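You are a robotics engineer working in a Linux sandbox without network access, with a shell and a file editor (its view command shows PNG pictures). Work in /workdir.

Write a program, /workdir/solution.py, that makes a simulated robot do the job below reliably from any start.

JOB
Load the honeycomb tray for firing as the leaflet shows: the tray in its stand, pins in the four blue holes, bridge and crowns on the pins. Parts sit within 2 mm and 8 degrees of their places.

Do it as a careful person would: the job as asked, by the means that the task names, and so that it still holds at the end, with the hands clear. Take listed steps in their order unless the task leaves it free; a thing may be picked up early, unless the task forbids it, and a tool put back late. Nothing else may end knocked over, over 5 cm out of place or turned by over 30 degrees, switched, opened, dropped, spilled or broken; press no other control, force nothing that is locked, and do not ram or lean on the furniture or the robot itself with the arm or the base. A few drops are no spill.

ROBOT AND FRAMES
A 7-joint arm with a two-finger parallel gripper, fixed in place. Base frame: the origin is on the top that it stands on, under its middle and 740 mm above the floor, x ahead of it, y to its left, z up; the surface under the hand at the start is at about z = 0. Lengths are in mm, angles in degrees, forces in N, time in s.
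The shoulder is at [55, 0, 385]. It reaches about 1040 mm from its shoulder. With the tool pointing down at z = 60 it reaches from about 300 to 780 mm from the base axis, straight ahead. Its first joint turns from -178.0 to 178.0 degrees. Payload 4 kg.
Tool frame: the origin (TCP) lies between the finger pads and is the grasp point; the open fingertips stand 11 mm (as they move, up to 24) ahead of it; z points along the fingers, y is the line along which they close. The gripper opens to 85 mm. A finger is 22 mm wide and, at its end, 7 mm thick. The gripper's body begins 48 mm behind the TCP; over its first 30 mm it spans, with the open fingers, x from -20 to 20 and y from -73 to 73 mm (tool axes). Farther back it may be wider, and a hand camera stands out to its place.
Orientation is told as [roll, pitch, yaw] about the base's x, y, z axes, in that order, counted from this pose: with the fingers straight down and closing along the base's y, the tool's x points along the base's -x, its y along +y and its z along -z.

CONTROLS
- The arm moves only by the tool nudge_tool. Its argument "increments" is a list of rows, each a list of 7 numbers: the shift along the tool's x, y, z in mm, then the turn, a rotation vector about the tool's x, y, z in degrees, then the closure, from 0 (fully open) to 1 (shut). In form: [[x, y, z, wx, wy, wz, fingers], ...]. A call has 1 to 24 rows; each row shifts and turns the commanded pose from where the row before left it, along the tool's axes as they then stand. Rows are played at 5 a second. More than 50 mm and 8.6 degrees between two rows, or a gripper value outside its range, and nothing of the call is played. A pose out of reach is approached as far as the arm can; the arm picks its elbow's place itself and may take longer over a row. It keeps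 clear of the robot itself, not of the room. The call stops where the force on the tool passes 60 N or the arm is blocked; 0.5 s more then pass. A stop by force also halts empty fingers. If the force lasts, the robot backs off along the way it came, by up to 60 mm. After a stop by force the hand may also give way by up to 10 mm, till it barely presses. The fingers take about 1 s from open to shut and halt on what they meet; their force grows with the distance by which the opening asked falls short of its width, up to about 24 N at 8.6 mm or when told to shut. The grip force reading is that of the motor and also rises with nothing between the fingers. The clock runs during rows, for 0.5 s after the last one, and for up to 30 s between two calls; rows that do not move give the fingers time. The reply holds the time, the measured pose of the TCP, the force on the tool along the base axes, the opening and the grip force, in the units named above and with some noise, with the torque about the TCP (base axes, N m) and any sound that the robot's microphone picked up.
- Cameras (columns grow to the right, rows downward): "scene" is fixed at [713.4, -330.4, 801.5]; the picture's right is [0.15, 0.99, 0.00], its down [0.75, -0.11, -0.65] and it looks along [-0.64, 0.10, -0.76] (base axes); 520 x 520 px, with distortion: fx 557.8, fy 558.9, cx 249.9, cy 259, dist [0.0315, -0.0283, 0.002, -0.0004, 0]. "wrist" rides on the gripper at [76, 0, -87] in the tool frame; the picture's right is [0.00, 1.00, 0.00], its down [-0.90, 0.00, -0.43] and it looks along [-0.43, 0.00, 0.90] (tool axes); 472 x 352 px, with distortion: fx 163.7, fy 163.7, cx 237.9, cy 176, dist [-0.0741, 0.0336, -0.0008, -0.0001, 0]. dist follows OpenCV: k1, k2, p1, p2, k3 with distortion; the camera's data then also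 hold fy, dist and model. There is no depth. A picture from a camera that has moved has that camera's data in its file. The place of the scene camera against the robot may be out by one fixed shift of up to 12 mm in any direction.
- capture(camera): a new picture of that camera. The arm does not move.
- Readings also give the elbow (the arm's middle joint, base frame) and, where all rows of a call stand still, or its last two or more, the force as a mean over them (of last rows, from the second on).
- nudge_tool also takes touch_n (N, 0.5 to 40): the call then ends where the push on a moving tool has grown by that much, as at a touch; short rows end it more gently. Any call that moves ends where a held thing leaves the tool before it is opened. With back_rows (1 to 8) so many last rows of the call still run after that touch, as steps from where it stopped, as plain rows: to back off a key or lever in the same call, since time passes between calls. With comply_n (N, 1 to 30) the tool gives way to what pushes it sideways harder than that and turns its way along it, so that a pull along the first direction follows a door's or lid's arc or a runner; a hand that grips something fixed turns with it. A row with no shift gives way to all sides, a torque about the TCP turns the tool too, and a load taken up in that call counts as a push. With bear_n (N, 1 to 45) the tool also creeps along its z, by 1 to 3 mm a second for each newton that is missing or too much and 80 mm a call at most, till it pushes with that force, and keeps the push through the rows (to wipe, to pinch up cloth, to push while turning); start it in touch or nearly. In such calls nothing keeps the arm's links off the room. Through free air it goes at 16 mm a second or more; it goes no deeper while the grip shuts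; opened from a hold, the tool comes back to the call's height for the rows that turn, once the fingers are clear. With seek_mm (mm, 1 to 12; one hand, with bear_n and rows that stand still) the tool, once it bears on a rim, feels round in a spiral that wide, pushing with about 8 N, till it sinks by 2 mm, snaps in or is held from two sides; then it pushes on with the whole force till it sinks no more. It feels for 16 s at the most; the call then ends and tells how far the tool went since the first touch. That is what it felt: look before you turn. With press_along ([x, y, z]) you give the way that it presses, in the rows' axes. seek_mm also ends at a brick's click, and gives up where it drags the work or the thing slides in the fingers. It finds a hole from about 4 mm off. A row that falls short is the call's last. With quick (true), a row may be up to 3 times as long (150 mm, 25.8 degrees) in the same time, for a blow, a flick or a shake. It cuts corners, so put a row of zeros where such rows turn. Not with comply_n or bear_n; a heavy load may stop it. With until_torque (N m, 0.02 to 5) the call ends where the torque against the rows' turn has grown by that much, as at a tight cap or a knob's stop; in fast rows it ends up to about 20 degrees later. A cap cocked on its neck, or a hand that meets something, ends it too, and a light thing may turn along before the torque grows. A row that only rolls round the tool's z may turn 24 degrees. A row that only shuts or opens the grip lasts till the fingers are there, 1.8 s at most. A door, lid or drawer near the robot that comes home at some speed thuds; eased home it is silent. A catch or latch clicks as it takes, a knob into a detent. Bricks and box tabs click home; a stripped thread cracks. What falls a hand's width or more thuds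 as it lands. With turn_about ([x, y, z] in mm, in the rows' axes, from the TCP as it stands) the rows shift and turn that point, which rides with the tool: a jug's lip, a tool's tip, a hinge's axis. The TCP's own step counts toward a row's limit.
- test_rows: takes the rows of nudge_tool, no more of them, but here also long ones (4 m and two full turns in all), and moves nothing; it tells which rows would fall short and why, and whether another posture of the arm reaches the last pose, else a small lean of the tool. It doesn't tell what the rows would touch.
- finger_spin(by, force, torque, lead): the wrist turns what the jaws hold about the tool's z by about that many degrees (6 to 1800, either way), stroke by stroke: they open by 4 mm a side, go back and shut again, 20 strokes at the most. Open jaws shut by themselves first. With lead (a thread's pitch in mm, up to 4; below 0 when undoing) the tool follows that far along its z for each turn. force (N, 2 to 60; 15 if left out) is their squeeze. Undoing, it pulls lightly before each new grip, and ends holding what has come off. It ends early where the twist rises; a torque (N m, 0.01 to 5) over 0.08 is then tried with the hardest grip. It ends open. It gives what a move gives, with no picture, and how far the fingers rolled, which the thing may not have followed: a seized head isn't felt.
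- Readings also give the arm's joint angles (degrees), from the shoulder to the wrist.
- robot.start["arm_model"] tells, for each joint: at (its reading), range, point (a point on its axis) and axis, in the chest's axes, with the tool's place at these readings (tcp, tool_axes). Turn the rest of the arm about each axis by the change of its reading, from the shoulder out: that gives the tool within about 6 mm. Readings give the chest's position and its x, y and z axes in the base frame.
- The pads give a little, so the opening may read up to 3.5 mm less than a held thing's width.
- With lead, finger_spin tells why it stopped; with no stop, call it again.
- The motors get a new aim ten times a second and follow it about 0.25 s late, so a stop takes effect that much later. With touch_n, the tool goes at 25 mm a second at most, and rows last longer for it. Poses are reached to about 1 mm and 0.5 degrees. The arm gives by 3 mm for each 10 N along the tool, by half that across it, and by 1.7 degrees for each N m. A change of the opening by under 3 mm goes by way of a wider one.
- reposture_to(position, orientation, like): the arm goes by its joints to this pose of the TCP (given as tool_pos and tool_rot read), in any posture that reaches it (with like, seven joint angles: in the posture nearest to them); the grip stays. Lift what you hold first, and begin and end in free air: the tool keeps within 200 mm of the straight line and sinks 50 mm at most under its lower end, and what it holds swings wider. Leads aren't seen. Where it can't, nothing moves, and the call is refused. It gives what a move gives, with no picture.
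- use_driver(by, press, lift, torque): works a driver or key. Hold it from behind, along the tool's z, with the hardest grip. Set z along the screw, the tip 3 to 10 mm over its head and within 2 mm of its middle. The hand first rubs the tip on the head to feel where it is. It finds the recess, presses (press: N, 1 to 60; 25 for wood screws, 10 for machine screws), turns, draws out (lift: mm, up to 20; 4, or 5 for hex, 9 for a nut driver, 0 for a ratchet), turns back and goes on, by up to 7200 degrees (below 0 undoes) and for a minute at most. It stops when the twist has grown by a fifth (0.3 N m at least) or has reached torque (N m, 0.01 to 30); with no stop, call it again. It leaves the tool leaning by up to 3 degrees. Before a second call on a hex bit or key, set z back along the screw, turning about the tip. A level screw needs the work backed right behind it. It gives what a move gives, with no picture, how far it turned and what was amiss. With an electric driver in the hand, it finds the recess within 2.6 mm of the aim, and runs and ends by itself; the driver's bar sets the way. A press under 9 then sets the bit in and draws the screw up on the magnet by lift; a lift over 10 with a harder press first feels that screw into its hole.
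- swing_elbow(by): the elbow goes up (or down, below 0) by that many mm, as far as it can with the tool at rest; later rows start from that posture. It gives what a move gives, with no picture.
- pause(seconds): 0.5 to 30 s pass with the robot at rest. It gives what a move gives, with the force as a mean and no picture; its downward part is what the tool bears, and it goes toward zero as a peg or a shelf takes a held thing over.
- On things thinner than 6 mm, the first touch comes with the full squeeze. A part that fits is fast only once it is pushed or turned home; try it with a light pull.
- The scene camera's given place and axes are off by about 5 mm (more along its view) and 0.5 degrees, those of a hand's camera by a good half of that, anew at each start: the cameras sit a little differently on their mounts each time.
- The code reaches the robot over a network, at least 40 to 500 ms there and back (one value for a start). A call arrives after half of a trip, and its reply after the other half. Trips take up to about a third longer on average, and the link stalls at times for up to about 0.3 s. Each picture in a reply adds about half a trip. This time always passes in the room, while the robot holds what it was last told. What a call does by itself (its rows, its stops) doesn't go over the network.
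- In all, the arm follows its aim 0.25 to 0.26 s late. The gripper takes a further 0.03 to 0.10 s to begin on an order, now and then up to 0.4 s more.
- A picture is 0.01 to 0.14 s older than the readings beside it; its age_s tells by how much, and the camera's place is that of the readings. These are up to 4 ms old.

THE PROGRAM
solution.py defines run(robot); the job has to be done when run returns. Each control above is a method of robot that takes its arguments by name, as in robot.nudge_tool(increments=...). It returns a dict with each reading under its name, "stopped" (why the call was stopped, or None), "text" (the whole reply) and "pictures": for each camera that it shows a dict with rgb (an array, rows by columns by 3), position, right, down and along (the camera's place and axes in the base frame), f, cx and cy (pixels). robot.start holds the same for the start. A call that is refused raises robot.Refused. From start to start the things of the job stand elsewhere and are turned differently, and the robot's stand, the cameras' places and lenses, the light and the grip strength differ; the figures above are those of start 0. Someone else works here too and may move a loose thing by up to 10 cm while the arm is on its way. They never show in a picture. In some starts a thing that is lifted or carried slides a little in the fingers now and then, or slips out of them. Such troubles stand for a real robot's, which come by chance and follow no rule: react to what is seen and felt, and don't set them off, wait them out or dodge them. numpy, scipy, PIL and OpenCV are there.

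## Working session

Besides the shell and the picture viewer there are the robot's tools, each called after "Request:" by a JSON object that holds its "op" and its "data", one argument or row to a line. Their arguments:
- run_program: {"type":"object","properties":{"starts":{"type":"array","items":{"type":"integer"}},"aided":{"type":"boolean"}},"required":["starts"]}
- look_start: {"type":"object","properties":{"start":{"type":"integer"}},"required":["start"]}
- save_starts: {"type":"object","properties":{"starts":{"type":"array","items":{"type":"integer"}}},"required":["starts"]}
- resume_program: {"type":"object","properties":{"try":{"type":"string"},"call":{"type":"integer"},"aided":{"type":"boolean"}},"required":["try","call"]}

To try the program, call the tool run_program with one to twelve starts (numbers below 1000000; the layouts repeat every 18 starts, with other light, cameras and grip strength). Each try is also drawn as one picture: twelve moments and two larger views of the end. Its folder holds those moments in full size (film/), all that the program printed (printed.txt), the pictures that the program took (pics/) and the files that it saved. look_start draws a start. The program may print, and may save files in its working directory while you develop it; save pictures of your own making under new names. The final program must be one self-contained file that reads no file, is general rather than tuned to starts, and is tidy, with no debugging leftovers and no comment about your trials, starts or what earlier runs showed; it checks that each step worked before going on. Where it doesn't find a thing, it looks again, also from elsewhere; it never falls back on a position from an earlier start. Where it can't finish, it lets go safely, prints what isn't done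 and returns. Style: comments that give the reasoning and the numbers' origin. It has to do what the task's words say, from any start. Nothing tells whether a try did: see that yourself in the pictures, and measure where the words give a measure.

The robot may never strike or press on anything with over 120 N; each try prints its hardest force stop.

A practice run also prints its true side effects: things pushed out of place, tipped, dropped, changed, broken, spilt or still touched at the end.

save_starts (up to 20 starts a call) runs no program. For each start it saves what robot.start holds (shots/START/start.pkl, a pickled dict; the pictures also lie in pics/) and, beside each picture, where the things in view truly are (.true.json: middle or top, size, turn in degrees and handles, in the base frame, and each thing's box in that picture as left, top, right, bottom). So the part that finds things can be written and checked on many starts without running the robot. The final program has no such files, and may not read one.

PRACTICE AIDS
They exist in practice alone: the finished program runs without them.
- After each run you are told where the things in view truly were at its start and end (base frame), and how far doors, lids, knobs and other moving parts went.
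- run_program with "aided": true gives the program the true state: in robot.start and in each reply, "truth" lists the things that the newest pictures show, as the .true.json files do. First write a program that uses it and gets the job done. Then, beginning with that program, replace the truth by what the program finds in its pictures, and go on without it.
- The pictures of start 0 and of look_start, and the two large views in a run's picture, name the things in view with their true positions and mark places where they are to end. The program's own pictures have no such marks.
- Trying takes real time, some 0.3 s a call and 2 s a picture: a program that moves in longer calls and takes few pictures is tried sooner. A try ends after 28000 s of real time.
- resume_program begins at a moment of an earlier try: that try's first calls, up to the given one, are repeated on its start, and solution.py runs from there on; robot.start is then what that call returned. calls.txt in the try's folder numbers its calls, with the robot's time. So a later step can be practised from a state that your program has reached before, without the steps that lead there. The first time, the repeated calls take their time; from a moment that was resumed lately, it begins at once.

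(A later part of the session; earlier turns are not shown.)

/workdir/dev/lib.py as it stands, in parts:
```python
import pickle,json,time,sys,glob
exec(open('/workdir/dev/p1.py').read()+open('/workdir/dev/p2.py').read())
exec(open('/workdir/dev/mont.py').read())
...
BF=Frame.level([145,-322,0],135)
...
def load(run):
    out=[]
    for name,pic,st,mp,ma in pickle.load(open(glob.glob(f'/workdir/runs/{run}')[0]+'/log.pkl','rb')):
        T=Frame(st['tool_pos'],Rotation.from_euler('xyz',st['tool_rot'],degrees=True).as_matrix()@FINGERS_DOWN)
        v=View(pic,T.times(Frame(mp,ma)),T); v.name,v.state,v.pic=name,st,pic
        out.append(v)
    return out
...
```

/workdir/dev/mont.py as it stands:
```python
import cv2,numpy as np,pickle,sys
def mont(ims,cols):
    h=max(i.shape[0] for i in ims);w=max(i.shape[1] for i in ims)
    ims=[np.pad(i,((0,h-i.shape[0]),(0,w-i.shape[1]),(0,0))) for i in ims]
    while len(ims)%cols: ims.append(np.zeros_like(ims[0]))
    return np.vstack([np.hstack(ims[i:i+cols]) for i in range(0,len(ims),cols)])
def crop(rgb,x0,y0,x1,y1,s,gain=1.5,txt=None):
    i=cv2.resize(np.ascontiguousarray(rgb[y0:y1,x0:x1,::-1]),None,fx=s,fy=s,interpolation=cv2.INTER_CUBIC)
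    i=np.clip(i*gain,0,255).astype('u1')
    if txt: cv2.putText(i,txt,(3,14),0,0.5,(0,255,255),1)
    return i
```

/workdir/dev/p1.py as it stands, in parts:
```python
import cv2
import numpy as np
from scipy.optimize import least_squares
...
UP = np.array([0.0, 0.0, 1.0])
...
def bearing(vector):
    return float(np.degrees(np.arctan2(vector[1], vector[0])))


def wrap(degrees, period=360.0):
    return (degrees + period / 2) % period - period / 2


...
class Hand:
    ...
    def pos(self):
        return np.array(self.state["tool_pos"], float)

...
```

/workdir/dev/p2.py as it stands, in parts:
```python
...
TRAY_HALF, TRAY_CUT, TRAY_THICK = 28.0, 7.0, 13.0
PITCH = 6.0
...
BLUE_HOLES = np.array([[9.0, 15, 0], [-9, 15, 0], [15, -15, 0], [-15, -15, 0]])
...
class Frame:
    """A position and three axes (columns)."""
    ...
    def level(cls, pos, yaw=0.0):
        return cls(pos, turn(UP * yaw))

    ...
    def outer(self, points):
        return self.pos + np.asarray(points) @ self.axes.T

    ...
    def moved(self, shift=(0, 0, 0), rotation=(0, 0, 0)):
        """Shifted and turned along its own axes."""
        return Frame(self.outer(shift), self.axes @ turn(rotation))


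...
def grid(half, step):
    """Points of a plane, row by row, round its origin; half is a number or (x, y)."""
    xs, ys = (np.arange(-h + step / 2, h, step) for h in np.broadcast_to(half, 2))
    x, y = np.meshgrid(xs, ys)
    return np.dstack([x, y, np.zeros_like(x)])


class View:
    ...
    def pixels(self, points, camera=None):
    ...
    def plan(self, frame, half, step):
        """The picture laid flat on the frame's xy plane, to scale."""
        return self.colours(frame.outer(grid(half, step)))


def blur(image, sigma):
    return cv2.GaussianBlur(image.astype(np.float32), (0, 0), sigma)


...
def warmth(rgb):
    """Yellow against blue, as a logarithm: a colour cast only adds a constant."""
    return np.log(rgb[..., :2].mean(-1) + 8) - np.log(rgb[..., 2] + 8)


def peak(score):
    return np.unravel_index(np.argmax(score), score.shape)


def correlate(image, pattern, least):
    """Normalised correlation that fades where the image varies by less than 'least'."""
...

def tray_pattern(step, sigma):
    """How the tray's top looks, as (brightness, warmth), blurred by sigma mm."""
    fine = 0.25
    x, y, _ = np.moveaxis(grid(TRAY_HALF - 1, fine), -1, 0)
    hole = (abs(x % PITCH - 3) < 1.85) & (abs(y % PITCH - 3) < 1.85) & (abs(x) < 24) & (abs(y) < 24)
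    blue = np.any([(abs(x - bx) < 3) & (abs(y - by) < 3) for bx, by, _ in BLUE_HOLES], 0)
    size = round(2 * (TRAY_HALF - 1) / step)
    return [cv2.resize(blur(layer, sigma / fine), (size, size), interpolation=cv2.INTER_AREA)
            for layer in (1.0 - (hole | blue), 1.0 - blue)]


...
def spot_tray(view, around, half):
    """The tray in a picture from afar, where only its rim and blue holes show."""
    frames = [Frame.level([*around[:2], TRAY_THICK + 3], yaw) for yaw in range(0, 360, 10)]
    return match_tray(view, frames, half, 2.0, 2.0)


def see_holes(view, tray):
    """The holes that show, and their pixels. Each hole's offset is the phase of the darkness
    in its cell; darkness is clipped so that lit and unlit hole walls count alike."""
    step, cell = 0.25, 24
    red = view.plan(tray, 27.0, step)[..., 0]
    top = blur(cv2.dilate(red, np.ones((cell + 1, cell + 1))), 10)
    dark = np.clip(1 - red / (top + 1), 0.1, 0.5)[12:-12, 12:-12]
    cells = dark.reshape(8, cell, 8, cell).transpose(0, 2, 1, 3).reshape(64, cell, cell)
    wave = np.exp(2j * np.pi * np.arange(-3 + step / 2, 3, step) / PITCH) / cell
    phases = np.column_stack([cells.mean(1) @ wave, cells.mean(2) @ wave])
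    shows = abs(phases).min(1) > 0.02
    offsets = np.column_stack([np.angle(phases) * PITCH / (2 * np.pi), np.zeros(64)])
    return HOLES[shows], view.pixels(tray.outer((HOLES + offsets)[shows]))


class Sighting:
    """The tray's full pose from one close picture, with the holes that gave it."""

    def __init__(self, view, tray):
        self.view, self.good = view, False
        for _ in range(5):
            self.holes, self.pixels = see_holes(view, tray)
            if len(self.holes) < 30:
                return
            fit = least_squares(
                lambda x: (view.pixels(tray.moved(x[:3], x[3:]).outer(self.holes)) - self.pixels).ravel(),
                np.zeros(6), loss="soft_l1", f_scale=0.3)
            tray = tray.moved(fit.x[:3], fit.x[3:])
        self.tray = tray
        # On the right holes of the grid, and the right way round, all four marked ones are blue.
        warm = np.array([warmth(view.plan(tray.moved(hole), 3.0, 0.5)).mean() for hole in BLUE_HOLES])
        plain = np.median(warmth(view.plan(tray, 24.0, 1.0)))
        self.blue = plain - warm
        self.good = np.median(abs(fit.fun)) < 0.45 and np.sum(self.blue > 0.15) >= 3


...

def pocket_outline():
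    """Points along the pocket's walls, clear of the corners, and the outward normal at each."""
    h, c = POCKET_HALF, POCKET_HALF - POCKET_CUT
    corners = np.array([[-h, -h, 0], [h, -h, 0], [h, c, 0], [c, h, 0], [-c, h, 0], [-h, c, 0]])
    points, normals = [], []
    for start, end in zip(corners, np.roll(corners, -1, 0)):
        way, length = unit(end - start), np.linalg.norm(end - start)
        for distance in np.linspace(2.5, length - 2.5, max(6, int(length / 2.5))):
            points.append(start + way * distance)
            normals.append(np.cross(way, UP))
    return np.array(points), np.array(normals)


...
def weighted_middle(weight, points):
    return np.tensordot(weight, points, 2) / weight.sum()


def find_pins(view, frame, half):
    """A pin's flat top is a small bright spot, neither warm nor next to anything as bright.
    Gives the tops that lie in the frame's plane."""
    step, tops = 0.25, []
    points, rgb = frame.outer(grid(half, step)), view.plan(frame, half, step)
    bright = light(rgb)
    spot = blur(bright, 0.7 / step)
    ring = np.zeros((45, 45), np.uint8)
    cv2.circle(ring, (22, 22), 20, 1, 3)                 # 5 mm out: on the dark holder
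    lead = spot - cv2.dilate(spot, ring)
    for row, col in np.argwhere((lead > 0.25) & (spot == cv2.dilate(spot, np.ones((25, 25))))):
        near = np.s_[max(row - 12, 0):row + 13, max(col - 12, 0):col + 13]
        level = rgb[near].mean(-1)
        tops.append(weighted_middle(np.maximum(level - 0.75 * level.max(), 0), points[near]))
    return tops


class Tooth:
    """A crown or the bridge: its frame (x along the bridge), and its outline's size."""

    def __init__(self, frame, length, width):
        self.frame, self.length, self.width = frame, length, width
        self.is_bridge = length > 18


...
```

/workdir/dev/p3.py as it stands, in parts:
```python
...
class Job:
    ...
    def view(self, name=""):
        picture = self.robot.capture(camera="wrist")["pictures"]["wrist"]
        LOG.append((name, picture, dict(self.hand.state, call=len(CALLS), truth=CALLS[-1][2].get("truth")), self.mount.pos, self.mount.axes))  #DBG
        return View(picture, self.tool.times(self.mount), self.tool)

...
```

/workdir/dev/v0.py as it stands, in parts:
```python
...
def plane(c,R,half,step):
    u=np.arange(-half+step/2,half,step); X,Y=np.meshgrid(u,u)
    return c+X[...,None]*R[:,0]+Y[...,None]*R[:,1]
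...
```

View /workdir/pics/m.png

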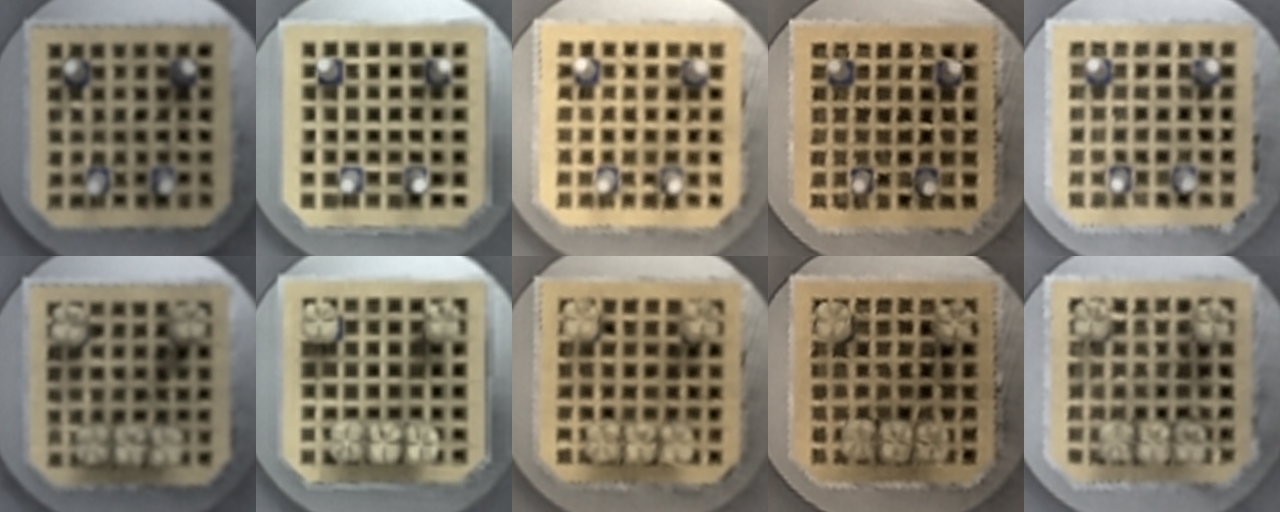

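```bash
cd /workdir && python3 - <<'E'
s=open('dev/p2.py').read()
a=s.index("def tray_pattern"); b=s.index("def see_holes")
s=s[:a]+'''def spot_tray(view, around, half, allowed):
    """The tray in a picture from afar, where only its rim and blue holes show: the best fit of
    its pattern, in brightness and warmth, among the allowed places, and how good it is (to 1)."""
    fine, step, inner = 0.25, 2.0, TRAY_HALF - 1
    x, y, _ = np.moveaxis(grid(inner, fine), -1, 0)
    hole = (abs(x % PITCH - 3) < 1.85) & (abs(y % PITCH - 3) < 1.85) & (abs(x) < 24) & (abs(y) < 24)
    blue = np.any([(abs(x - bx) < 3) & (abs(y - by) < 3) for bx, by, _ in BLUE_HOLES], 0)
    size, best = round(2 * inner / step), (-np.inf, None)
    bright, warm = (cv2.resize(blur(layer, 2 / fine), (size, size), interpolation=cv2.INTER_AREA)
                    for layer in (1.0 - (hole | blue), 1.0 - blue))
    for yaw in range(0, 360, 10):
        frame = Frame.level([*around[:2], TRAY_THICK + 3], yaw)
        rgb, middles = view.plan(frame, half, step), frame.outer(grid(half - inner + step / 2, step))
        score = (correlate(blur(np.log(rgb[..., 0] + 8), 0.7), bright, 0.04)
                 + correlate(blur(warmth(rgb), 0.7), warm, 0.02)) / 2 * allowed(middles)
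        at = peak(score)
        if score[at] > best[0]:
            best = (score[at], middles[at])
    return best[1], best[0]


'''+s[b:]
a=s.index("class Sighting"); b=s.index("def pocket_outline")
s=s[:a]+'''def fit_pose(view, frame, points, pixels):
    """The frame, moved so that these of its points fall on these pixels, and the median miss."""
    fit = least_squares(lambda x: (view.pixels(frame.moved(x[:3], x[3:]).outer(points)) - pixels).ravel(),
                        np.zeros(6), loss="soft_l1", f_scale=0.3, max_nfev=40)
    return frame.moved(fit.x[:3], fit.x[3:]), np.median(abs(fit.fun))


class Sighting:
    """The tray's full pose from one close picture and a guess good to 2 mm, with the holes that
    gave it. A good fit misses them by about 0.15 px."""

    def __init__(self, view, tray):
        self.view, self.tray, self.miss = view, tray, np.inf
        for _ in range(4):
            self.holes, self.pixels = see_holes(view, self.tray)
            if len(self.holes) < 30:
                self.miss = np.inf
                break
            self.tray, self.miss = fit_pose(view, self.tray, self.holes, self.pixels)
        self.good = self.miss < 0.4


def spots(level, step, radius, least):
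    """The cells where the level peaks and tops all of a ring round it by 'least', best first."""
    size = round(radius / step)
    ring = cv2.circle(np.zeros((2 * size + 1,) * 2, np.uint8), (size, size), size, 1)
    lead = level - cv2.dilate(level, ring)
    cells = np.argwhere((lead > least) & (level == cv2.dilate(level, np.ones((size + 1,) * 2))))
    return sorted(map(tuple, cells), key=lambda cell: -lead[cell])


def sight_tray(view, plane, half):
    """The tray near this frame, at any yaw and tilt, or None. Its blue holes are cool spots in
    warm surroundings, and their trapezium fits only one way round."""
    step, model = 0.5, np.column_stack([BLUE_HOLES[:, :2], np.ones(4)])
    cool = -blur(warmth(view.plan(plane, half, step)), 1.5 / step)
    marks = [grid(half, step)[cell] for cell in spots(cool, step, 7.5, 0.08)[:6]]
    sightings = []
    for four in map(np.array, itertools.permutations(marks, 4)):
        affine = np.linalg.lstsq(model, four, rcond=None)[0]
        left, scales, right = np.linalg.svd(affine[:2, :2])
        if (abs(model @ affine - four).max() > 1.5 or np.linalg.det(affine[:2, :2]) < 0
                or scales[0] > 1.5 or scales[1] < 0.55):
            continue
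        flat = plane.moved(affine[2], UP * bearing((left @ right)[0]))
        # a flat thing tilted toward or away from the camera looks much alike: try both
        for tilt in (0, 25, -25):
            guess = flat.moved(rotation=tilt * np.array([*left[:, 0], 0]))
            guess = fit_pose(view, guess, BLUE_HOLES, view.pixels(plane.outer(four)))[0]
            sightings.append(Sighting(view, guess))
    return min((s for s in sightings if s.good), key=lambda s: s.miss, default=None)


'''+s[b:]
a=s.index("def find_pins"); b=s.index("class Tooth")
s=s[:a]+'''def find_pins(view, frame, half):
    """The tops of upright pins in the frame's plane. In blue light such a top is a small spot,
    brighter than the holder or the yellow tray 4.5 mm round it."""
    step, tops = 0.25, []
    points, blue = frame.outer(grid(half, step)), view.plan(frame, half, step)[..., 2]
    for row, col in spots(blur(np.log(blue + 8), 0.7 / step), step, 4.5, 0.15):
        near = np.s_[max(row - 12, 0):row + 13, max(col - 12, 0):col + 13]
        tops.append(weighted_middle(np.maximum(blue[near] - 0.75 * blue[near].max(), 0), points[near]))
    return tops


'''+s[b:]
open('dev/p2.py','w').write(s)
s=open('dev/p1.py').read()
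s=s.replace("import cv2\n","import itertools\n\nimport cv2\n",1).replace("- 32.6","- 33.0")
open('dev/p1.py','w').write(s)
E
cat > dev/t_sight.py <<'E'
exec(open('/workdir/dev/lib.py').read())
for st in (0,1,2,3,5,6,8,9,10,11):
    V=load(f'012_start{st}');out=[];t0=time.time();n=0
    for v in V[:20]:
        T=[t for t in v.state['truth'] if 'honey' in t['name']]
        if v.name in('tray','hover','around','lifted','over pocket','down') and T:
            c=np.array(T[0]['centre']);s=sight_tray(v,Frame.level(c+[10,-5,0],20),70);n+=1
            out.append('None' if s is None else '%.2f/%d/%.0f'%(s.miss,len(s.holes),np.linalg.norm(s.tray.outer([0,0,-6.5])-c)+abs(wrap(s.tray.yaw-T[0]['yaw']))))
    print(st,*out,'%.1fs'%((time.time()-t0)/n))
    for v in V:
        if v.name=='pins in': print('    in tray',*[BF.inner(p)[:2] for p in find_pins(v,BF.moved([0,0,52.5]),24.)])
        if v.name=='end': print('    end',*[BF.inner(p)[:2] for p in find_pins(v,BF.moved([0,0,52.5]),24.)])
    print('    board',*[[len(find_pins(v,Frame.level([*v.camera.pos[:2],32],135),(55,65)))] for v in V if v.name in('parts','pin')])
E
python3 dev/t_sight.py
```

```text
0 0.09/60/2 0.10/60/1 0.09/60/1 0.06/60/1 0.12/60/2 0.15/58/2 0.12/58/1 0.14/56/1 0.13/59/2 0.09/60/1 0.11/60/2 0.09/60/1 0.08/60/2 0.6s
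    in tray [ 15.11 -15.11] [-14.27 -15.23] [ 9.58 14.43] [-8.5  14.61]
    end
    board [3] [3] [0] [2] [2] [2] [1]
1 0.08/60/10 0.07/60/9 0.10/59/7 0.08/60/7 0.12/60/2 0.15/59/2 0.16/59/1 0.13/59/2 0.12/59/2 0.09/60/1 0.13/60/1 0.09/59/1 0.07/60/1 0.5s
    in tray [ 15.11 -15.65] [ 8.93 14.24] [-9.08 14.24] [-15.07 -15.79]
    end
    board [3] [3] [0] [2] [2] [2] [2]
2 0.10/60/7 0.08/60/6 0.12/60/6 0.08/60/6 0.08/60/1 0.09/58/1 0.13/59/1 0.17/58/1 0.17/57/1 0.11/60/1 0.16/60/1 0.10/60/1 0.08/60/1 0.5s
    board [3] [3] [0] [2] [2] [2] [2]
3 0.11/62/2 0.10/60/2 0.09/59/2 0.08/62/2 0.10/61/1 0.22/60/1 0.20/58/1 0.4s
    board [3] [3] [0]
5 0.10/61/4 0.07/60/4 0.11/60/4 0.09/62/4 0.12/60/2 0.11/60/1 0.13/59/1 0.16/58/1 0.20/58/1 0.14/60/1 0.12/60/2 0.12/60/1 0.10/60/0 0.4s
    in tray [ 9.2  14.36] [-8.71 14.86] [-14.75 -15.25] [ 15.23 -14.99]
    end [-14.36 -14.86]
    board [3] [3] [0] [2] [3] [1] [2]
6 0.08/59/6 0.07/60/6 0.11/60/5 0.06/60/5 0.10/60/1 0.11/60/1 0.17/60/1 0.16/58/1 0.12/60/1 0.09/60/1 0.10/60/1 0.09/60/2 0.07/60/1 0.5s
    in tray [ 8.68 14.45] [-14.66 -15.86] [ 15.18 -15.34] [-9.11 14.3 ]
    end
    board [3] [3] [0] [3] [2] [1] [2]
8 0.07/60/2 0.08/60/3 0.07/60/2 0.06/60/2 0.10/60/1 0.11/59/1 0.11/56/1 0.17/51/0 0.18/47/1 0.11/58/1 0.12/60/1 0.10/59/1 0.08/60/1 0.5s
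    in tray [ 14.73 -15.17] [ 8.25 15.  ] [-9.2  14.36] [-15.4  -15.51]
    end
    board [3] [3] [1] [3] [2] [1] [1]
9 0.10/60/4 0.08/60/4 0.10/60/3 0.06/60/3 0.12/60/1 0.13/59/1 0.13/60/1 0.4s
    board [3] [3] [1]
10 0.10/59/5 0.09/60/6 0.10/60/4 0.09/60/4 0.09/59/2 0.16/58/1 0.16/59/1 0.10/60/1 0.11/60/1 0.11/60/1 0.10/60/1 0.11/60/1 0.08/60/1 0.5s
    in tray [-8.66 14.04] [-14.6  -15.76] [ 15.03 -15.43] [ 8.96 13.87]
    end
    board [3] [3] [0] [3] [2] [1] [2]
11 0.11/62/1 0.12/60/2 0.12/60/1 0.09/61/1 0.11/61/1 0.08/60/1 0.10/60/1 0.19/58/2 0.22/59/1 0.13/60/1 0.09/60/1 0.10/60/1 0.07/61/1 0.5s
    in tray [ 9.23 13.54] [-8.34 13.53] [ 15.65 -16.02] [-14.42 -16.14]
    end [ 15.07 -15.65]
    board [3] [3] [0] [3] [1] [2] [1]
```

```bash
cd /workdir && cat > dev/t_pin.py <<'E'
exec(open('/workdir/dev/lib.py').read())
def leads(view,frame,half):
    step=.25;points, blue = frame.outer(grid(half, step)), view.plan(frame, half, step)[..., 2]
    level=blur(np.log(blue + 8), 0.7 / step);size=18
    ring = cv2.circle(np.zeros((2 * size + 1,) * 2, np.uint8), (size, size), size, 1)
    lead = level - cv2.dilate(level, ring)
    return [(points[c],lead[c]) for c in spots(level,step,4.5,.08)]
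for st in (0,1,2,3,5,6,8,9,10,11):
    V=load(f'012_start{st}');T={'board':[],'tray':[]};F={'board':[],'tray':[]}
    for v in V:
        if v.name not in('parts','pin','pins in','end','tooth'): continue
        P=np.array([t['centre'] for t in v.state['truth'] if 'pin' in t['name']]+[[0,0,0]])
        k='tray' if v.name in('pins in','end') else 'board'
        L=leads(v,BF.moved([0,0,52.5]),24.) if k=='tray' else leads(v,Frame.level([*v.camera.pos[:2],32],135),(45,65))
        for p,l in L:
            d=np.linalg.norm((P-p)[:,:2],axis=1).min()
            if d<3 and v.name!='end': T[k].append(l)
            else: F[k].append((round(float(l),2),BF.inner(p)[:2].round().tolist()))
    print(st,'true',np.sort(T['board'])[:3],np.sort(T['tray'])[:2],'false',sorted(F['board'])[-3:],sorted(F['tray'])[-2:])
E
python3 dev/t_pin.py
```

```text
0 true [0.26 0.29 0.3 ] [0.42 0.44] false [(0.11, [129.0, 36.0]), (0.13, [92.0, 37.0]), (0.14, [118.0, -23.0])] [(0.09, [-10.0, 5.0]), (0.1, [-1.0, 17.0])]
1 true [0.3  0.31 0.34] [0.4  0.46] false [(0.13, [129.0, 36.0]), (0.15, [-123.0, 32.0]), (0.15, [110.0, -23.0])] [(0.11, [-2.0, 16.0]), (0.12, [-5.0, -11.0])]
2 true [0.26 0.33 0.36] [] false [(0.11, [121.0, -23.0]), (0.14, [127.0, 34.0]), (0.38, [-147.0, 32.0])] []
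3 true [0.35 0.36 0.36] [] false [(0.1, [128.0, 34.0]), (0.1, [131.0, 34.0]), (0.3, [-122.0, 31.0])] []
5 true [0.31 0.32 0.33] [0.38 0.39] false [(0.11, [117.0, -22.0]), (0.12, [131.0, 32.0]), (0.17, [-123.0, 30.0])] [(0.11, [8.0, 17.0]), (0.43, [-14.0, -15.0])]
6 true [0.2  0.2  0.29] [0.39 0.42] false [(0.17, [100.0, -28.0]), (0.18, [121.0, -24.0]), (0.27, [-119.0, 31.0])] [(0.12, [-2.0, 16.0])]
8 true [0.26 0.37 0.41] [0.41 0.44] false [(0.14, [88.0, 32.0]), (0.18, [127.0, 34.0]), (0.35, [-123.0, 31.0])] [(0.13, [20.0, 24.0]), (0.14, [16.0, -6.0])]
9 true [0.36 0.36 0.37] [] false [(0.13, [-158.0, -2.0]), (0.14, [-121.0, 34.0]), (0.16, [90.0, 34.0])] []
10 true [0.3  0.33 0.33] [0.43 0.44] false [(0.13, [89.0, 34.0]), (0.13, [127.0, 34.0]), (0.13, [130.0, 36.0])] [(0.12, [-1.0, 17.0]), (0.13, [16.0, 5.0])]
11 true [0.26 0.31 0.35] [0.34 0.35] false [(0.12, [121.0, -24.0]), (0.13, [89.0, 36.0]), (0.29, [-122.0, 31.0])] [(0.11, [16.0, -1.0]), (0.42, [15.0, -16.0])]
```

```bash
cd /workdir && python3 - <<'E'
exec(open('/workdir/dev/lib.py').read())
for st in (0,1,5,6,8,10,11):
    V=load(f'012_start{st}')
    for nm in ('pins in','end'):
        v=[v for v in V if v.name==nm][0]
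        top=np.percentile(v.plan(BF.moved([0,0,35]),24.,.5)[...,0],85)
        o=[]
        for p,h in (((0,15,53),(12,3.5)),((15,-15,53),(3,3.5)),((-15,-15,53),(3,3.5))):
            r=v.plan(BF.moved(p),h,.5);w=warmth(r)-np.median(warmth(v.plan(BF.moved([0,0,35]),24.,.5)))
            o.append('%.2f %.2f %.2f |'%(np.percentile(r[...,0],15)/top,np.percentile(w,15),np.median(w)))
        print(st,nm,*o)
E
```

```text
0 pins in 0.45 -0.20 -0.04 | 0.45 -0.22 -0.18 | 0.51 -0.19 -0.12 |
0 end 0.74 -0.05 -0.04 | 0.84 -0.05 -0.04 | 0.88 -0.06 -0.05 |
1 pins in 0.40 -0.20 -0.04 | 0.48 -0.19 -0.15 | 0.49 -0.22 -0.16 |
1 end 0.71 -0.06 -0.04 | 0.80 -0.05 -0.04 | 0.87 -0.06 -0.04 |
5 pins in 0.53 -0.20 -0.04 | 0.53 -0.22 -0.17 | 0.61 -0.21 -0.15 |
5 end 0.77 -0.06 -0.04 | 0.83 -0.06 -0.04 | 0.62 -0.21 -0.12 |
6 pins in 0.44 -0.20 -0.04 | 0.54 -0.21 -0.16 | 0.48 -0.22 -0.16 |
6 end 0.74 -0.06 -0.03 | 0.80 -0.06 -0.04 | 0.93 -0.05 -0.03 |
8 pins in 0.42 -0.21 -0.05 | 0.39 -0.22 -0.14 | 0.56 -0.24 -0.16 |
8 end 0.71 -0.07 -0.03 | 0.80 -0.07 -0.04 | 0.91 -0.07 -0.04 |
10 pins in 0.46 -0.20 -0.03 | 0.47 -0.21 -0.17 | 0.55 -0.21 -0.14 |
10 end 0.70 -0.05 -0.03 | 0.79 -0.04 -0.03 | 0.85 -0.05 -0.04 |
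11 pins in 0.49 -0.19 -0.02 | 0.51 -0.20 -0.17 | 0.58 -0.20 -0.14 |
11 end 0.74 -0.06 -0.04 | 0.53 -0.22 -0.17 | 0.96 -0.07 -0.05 |
```

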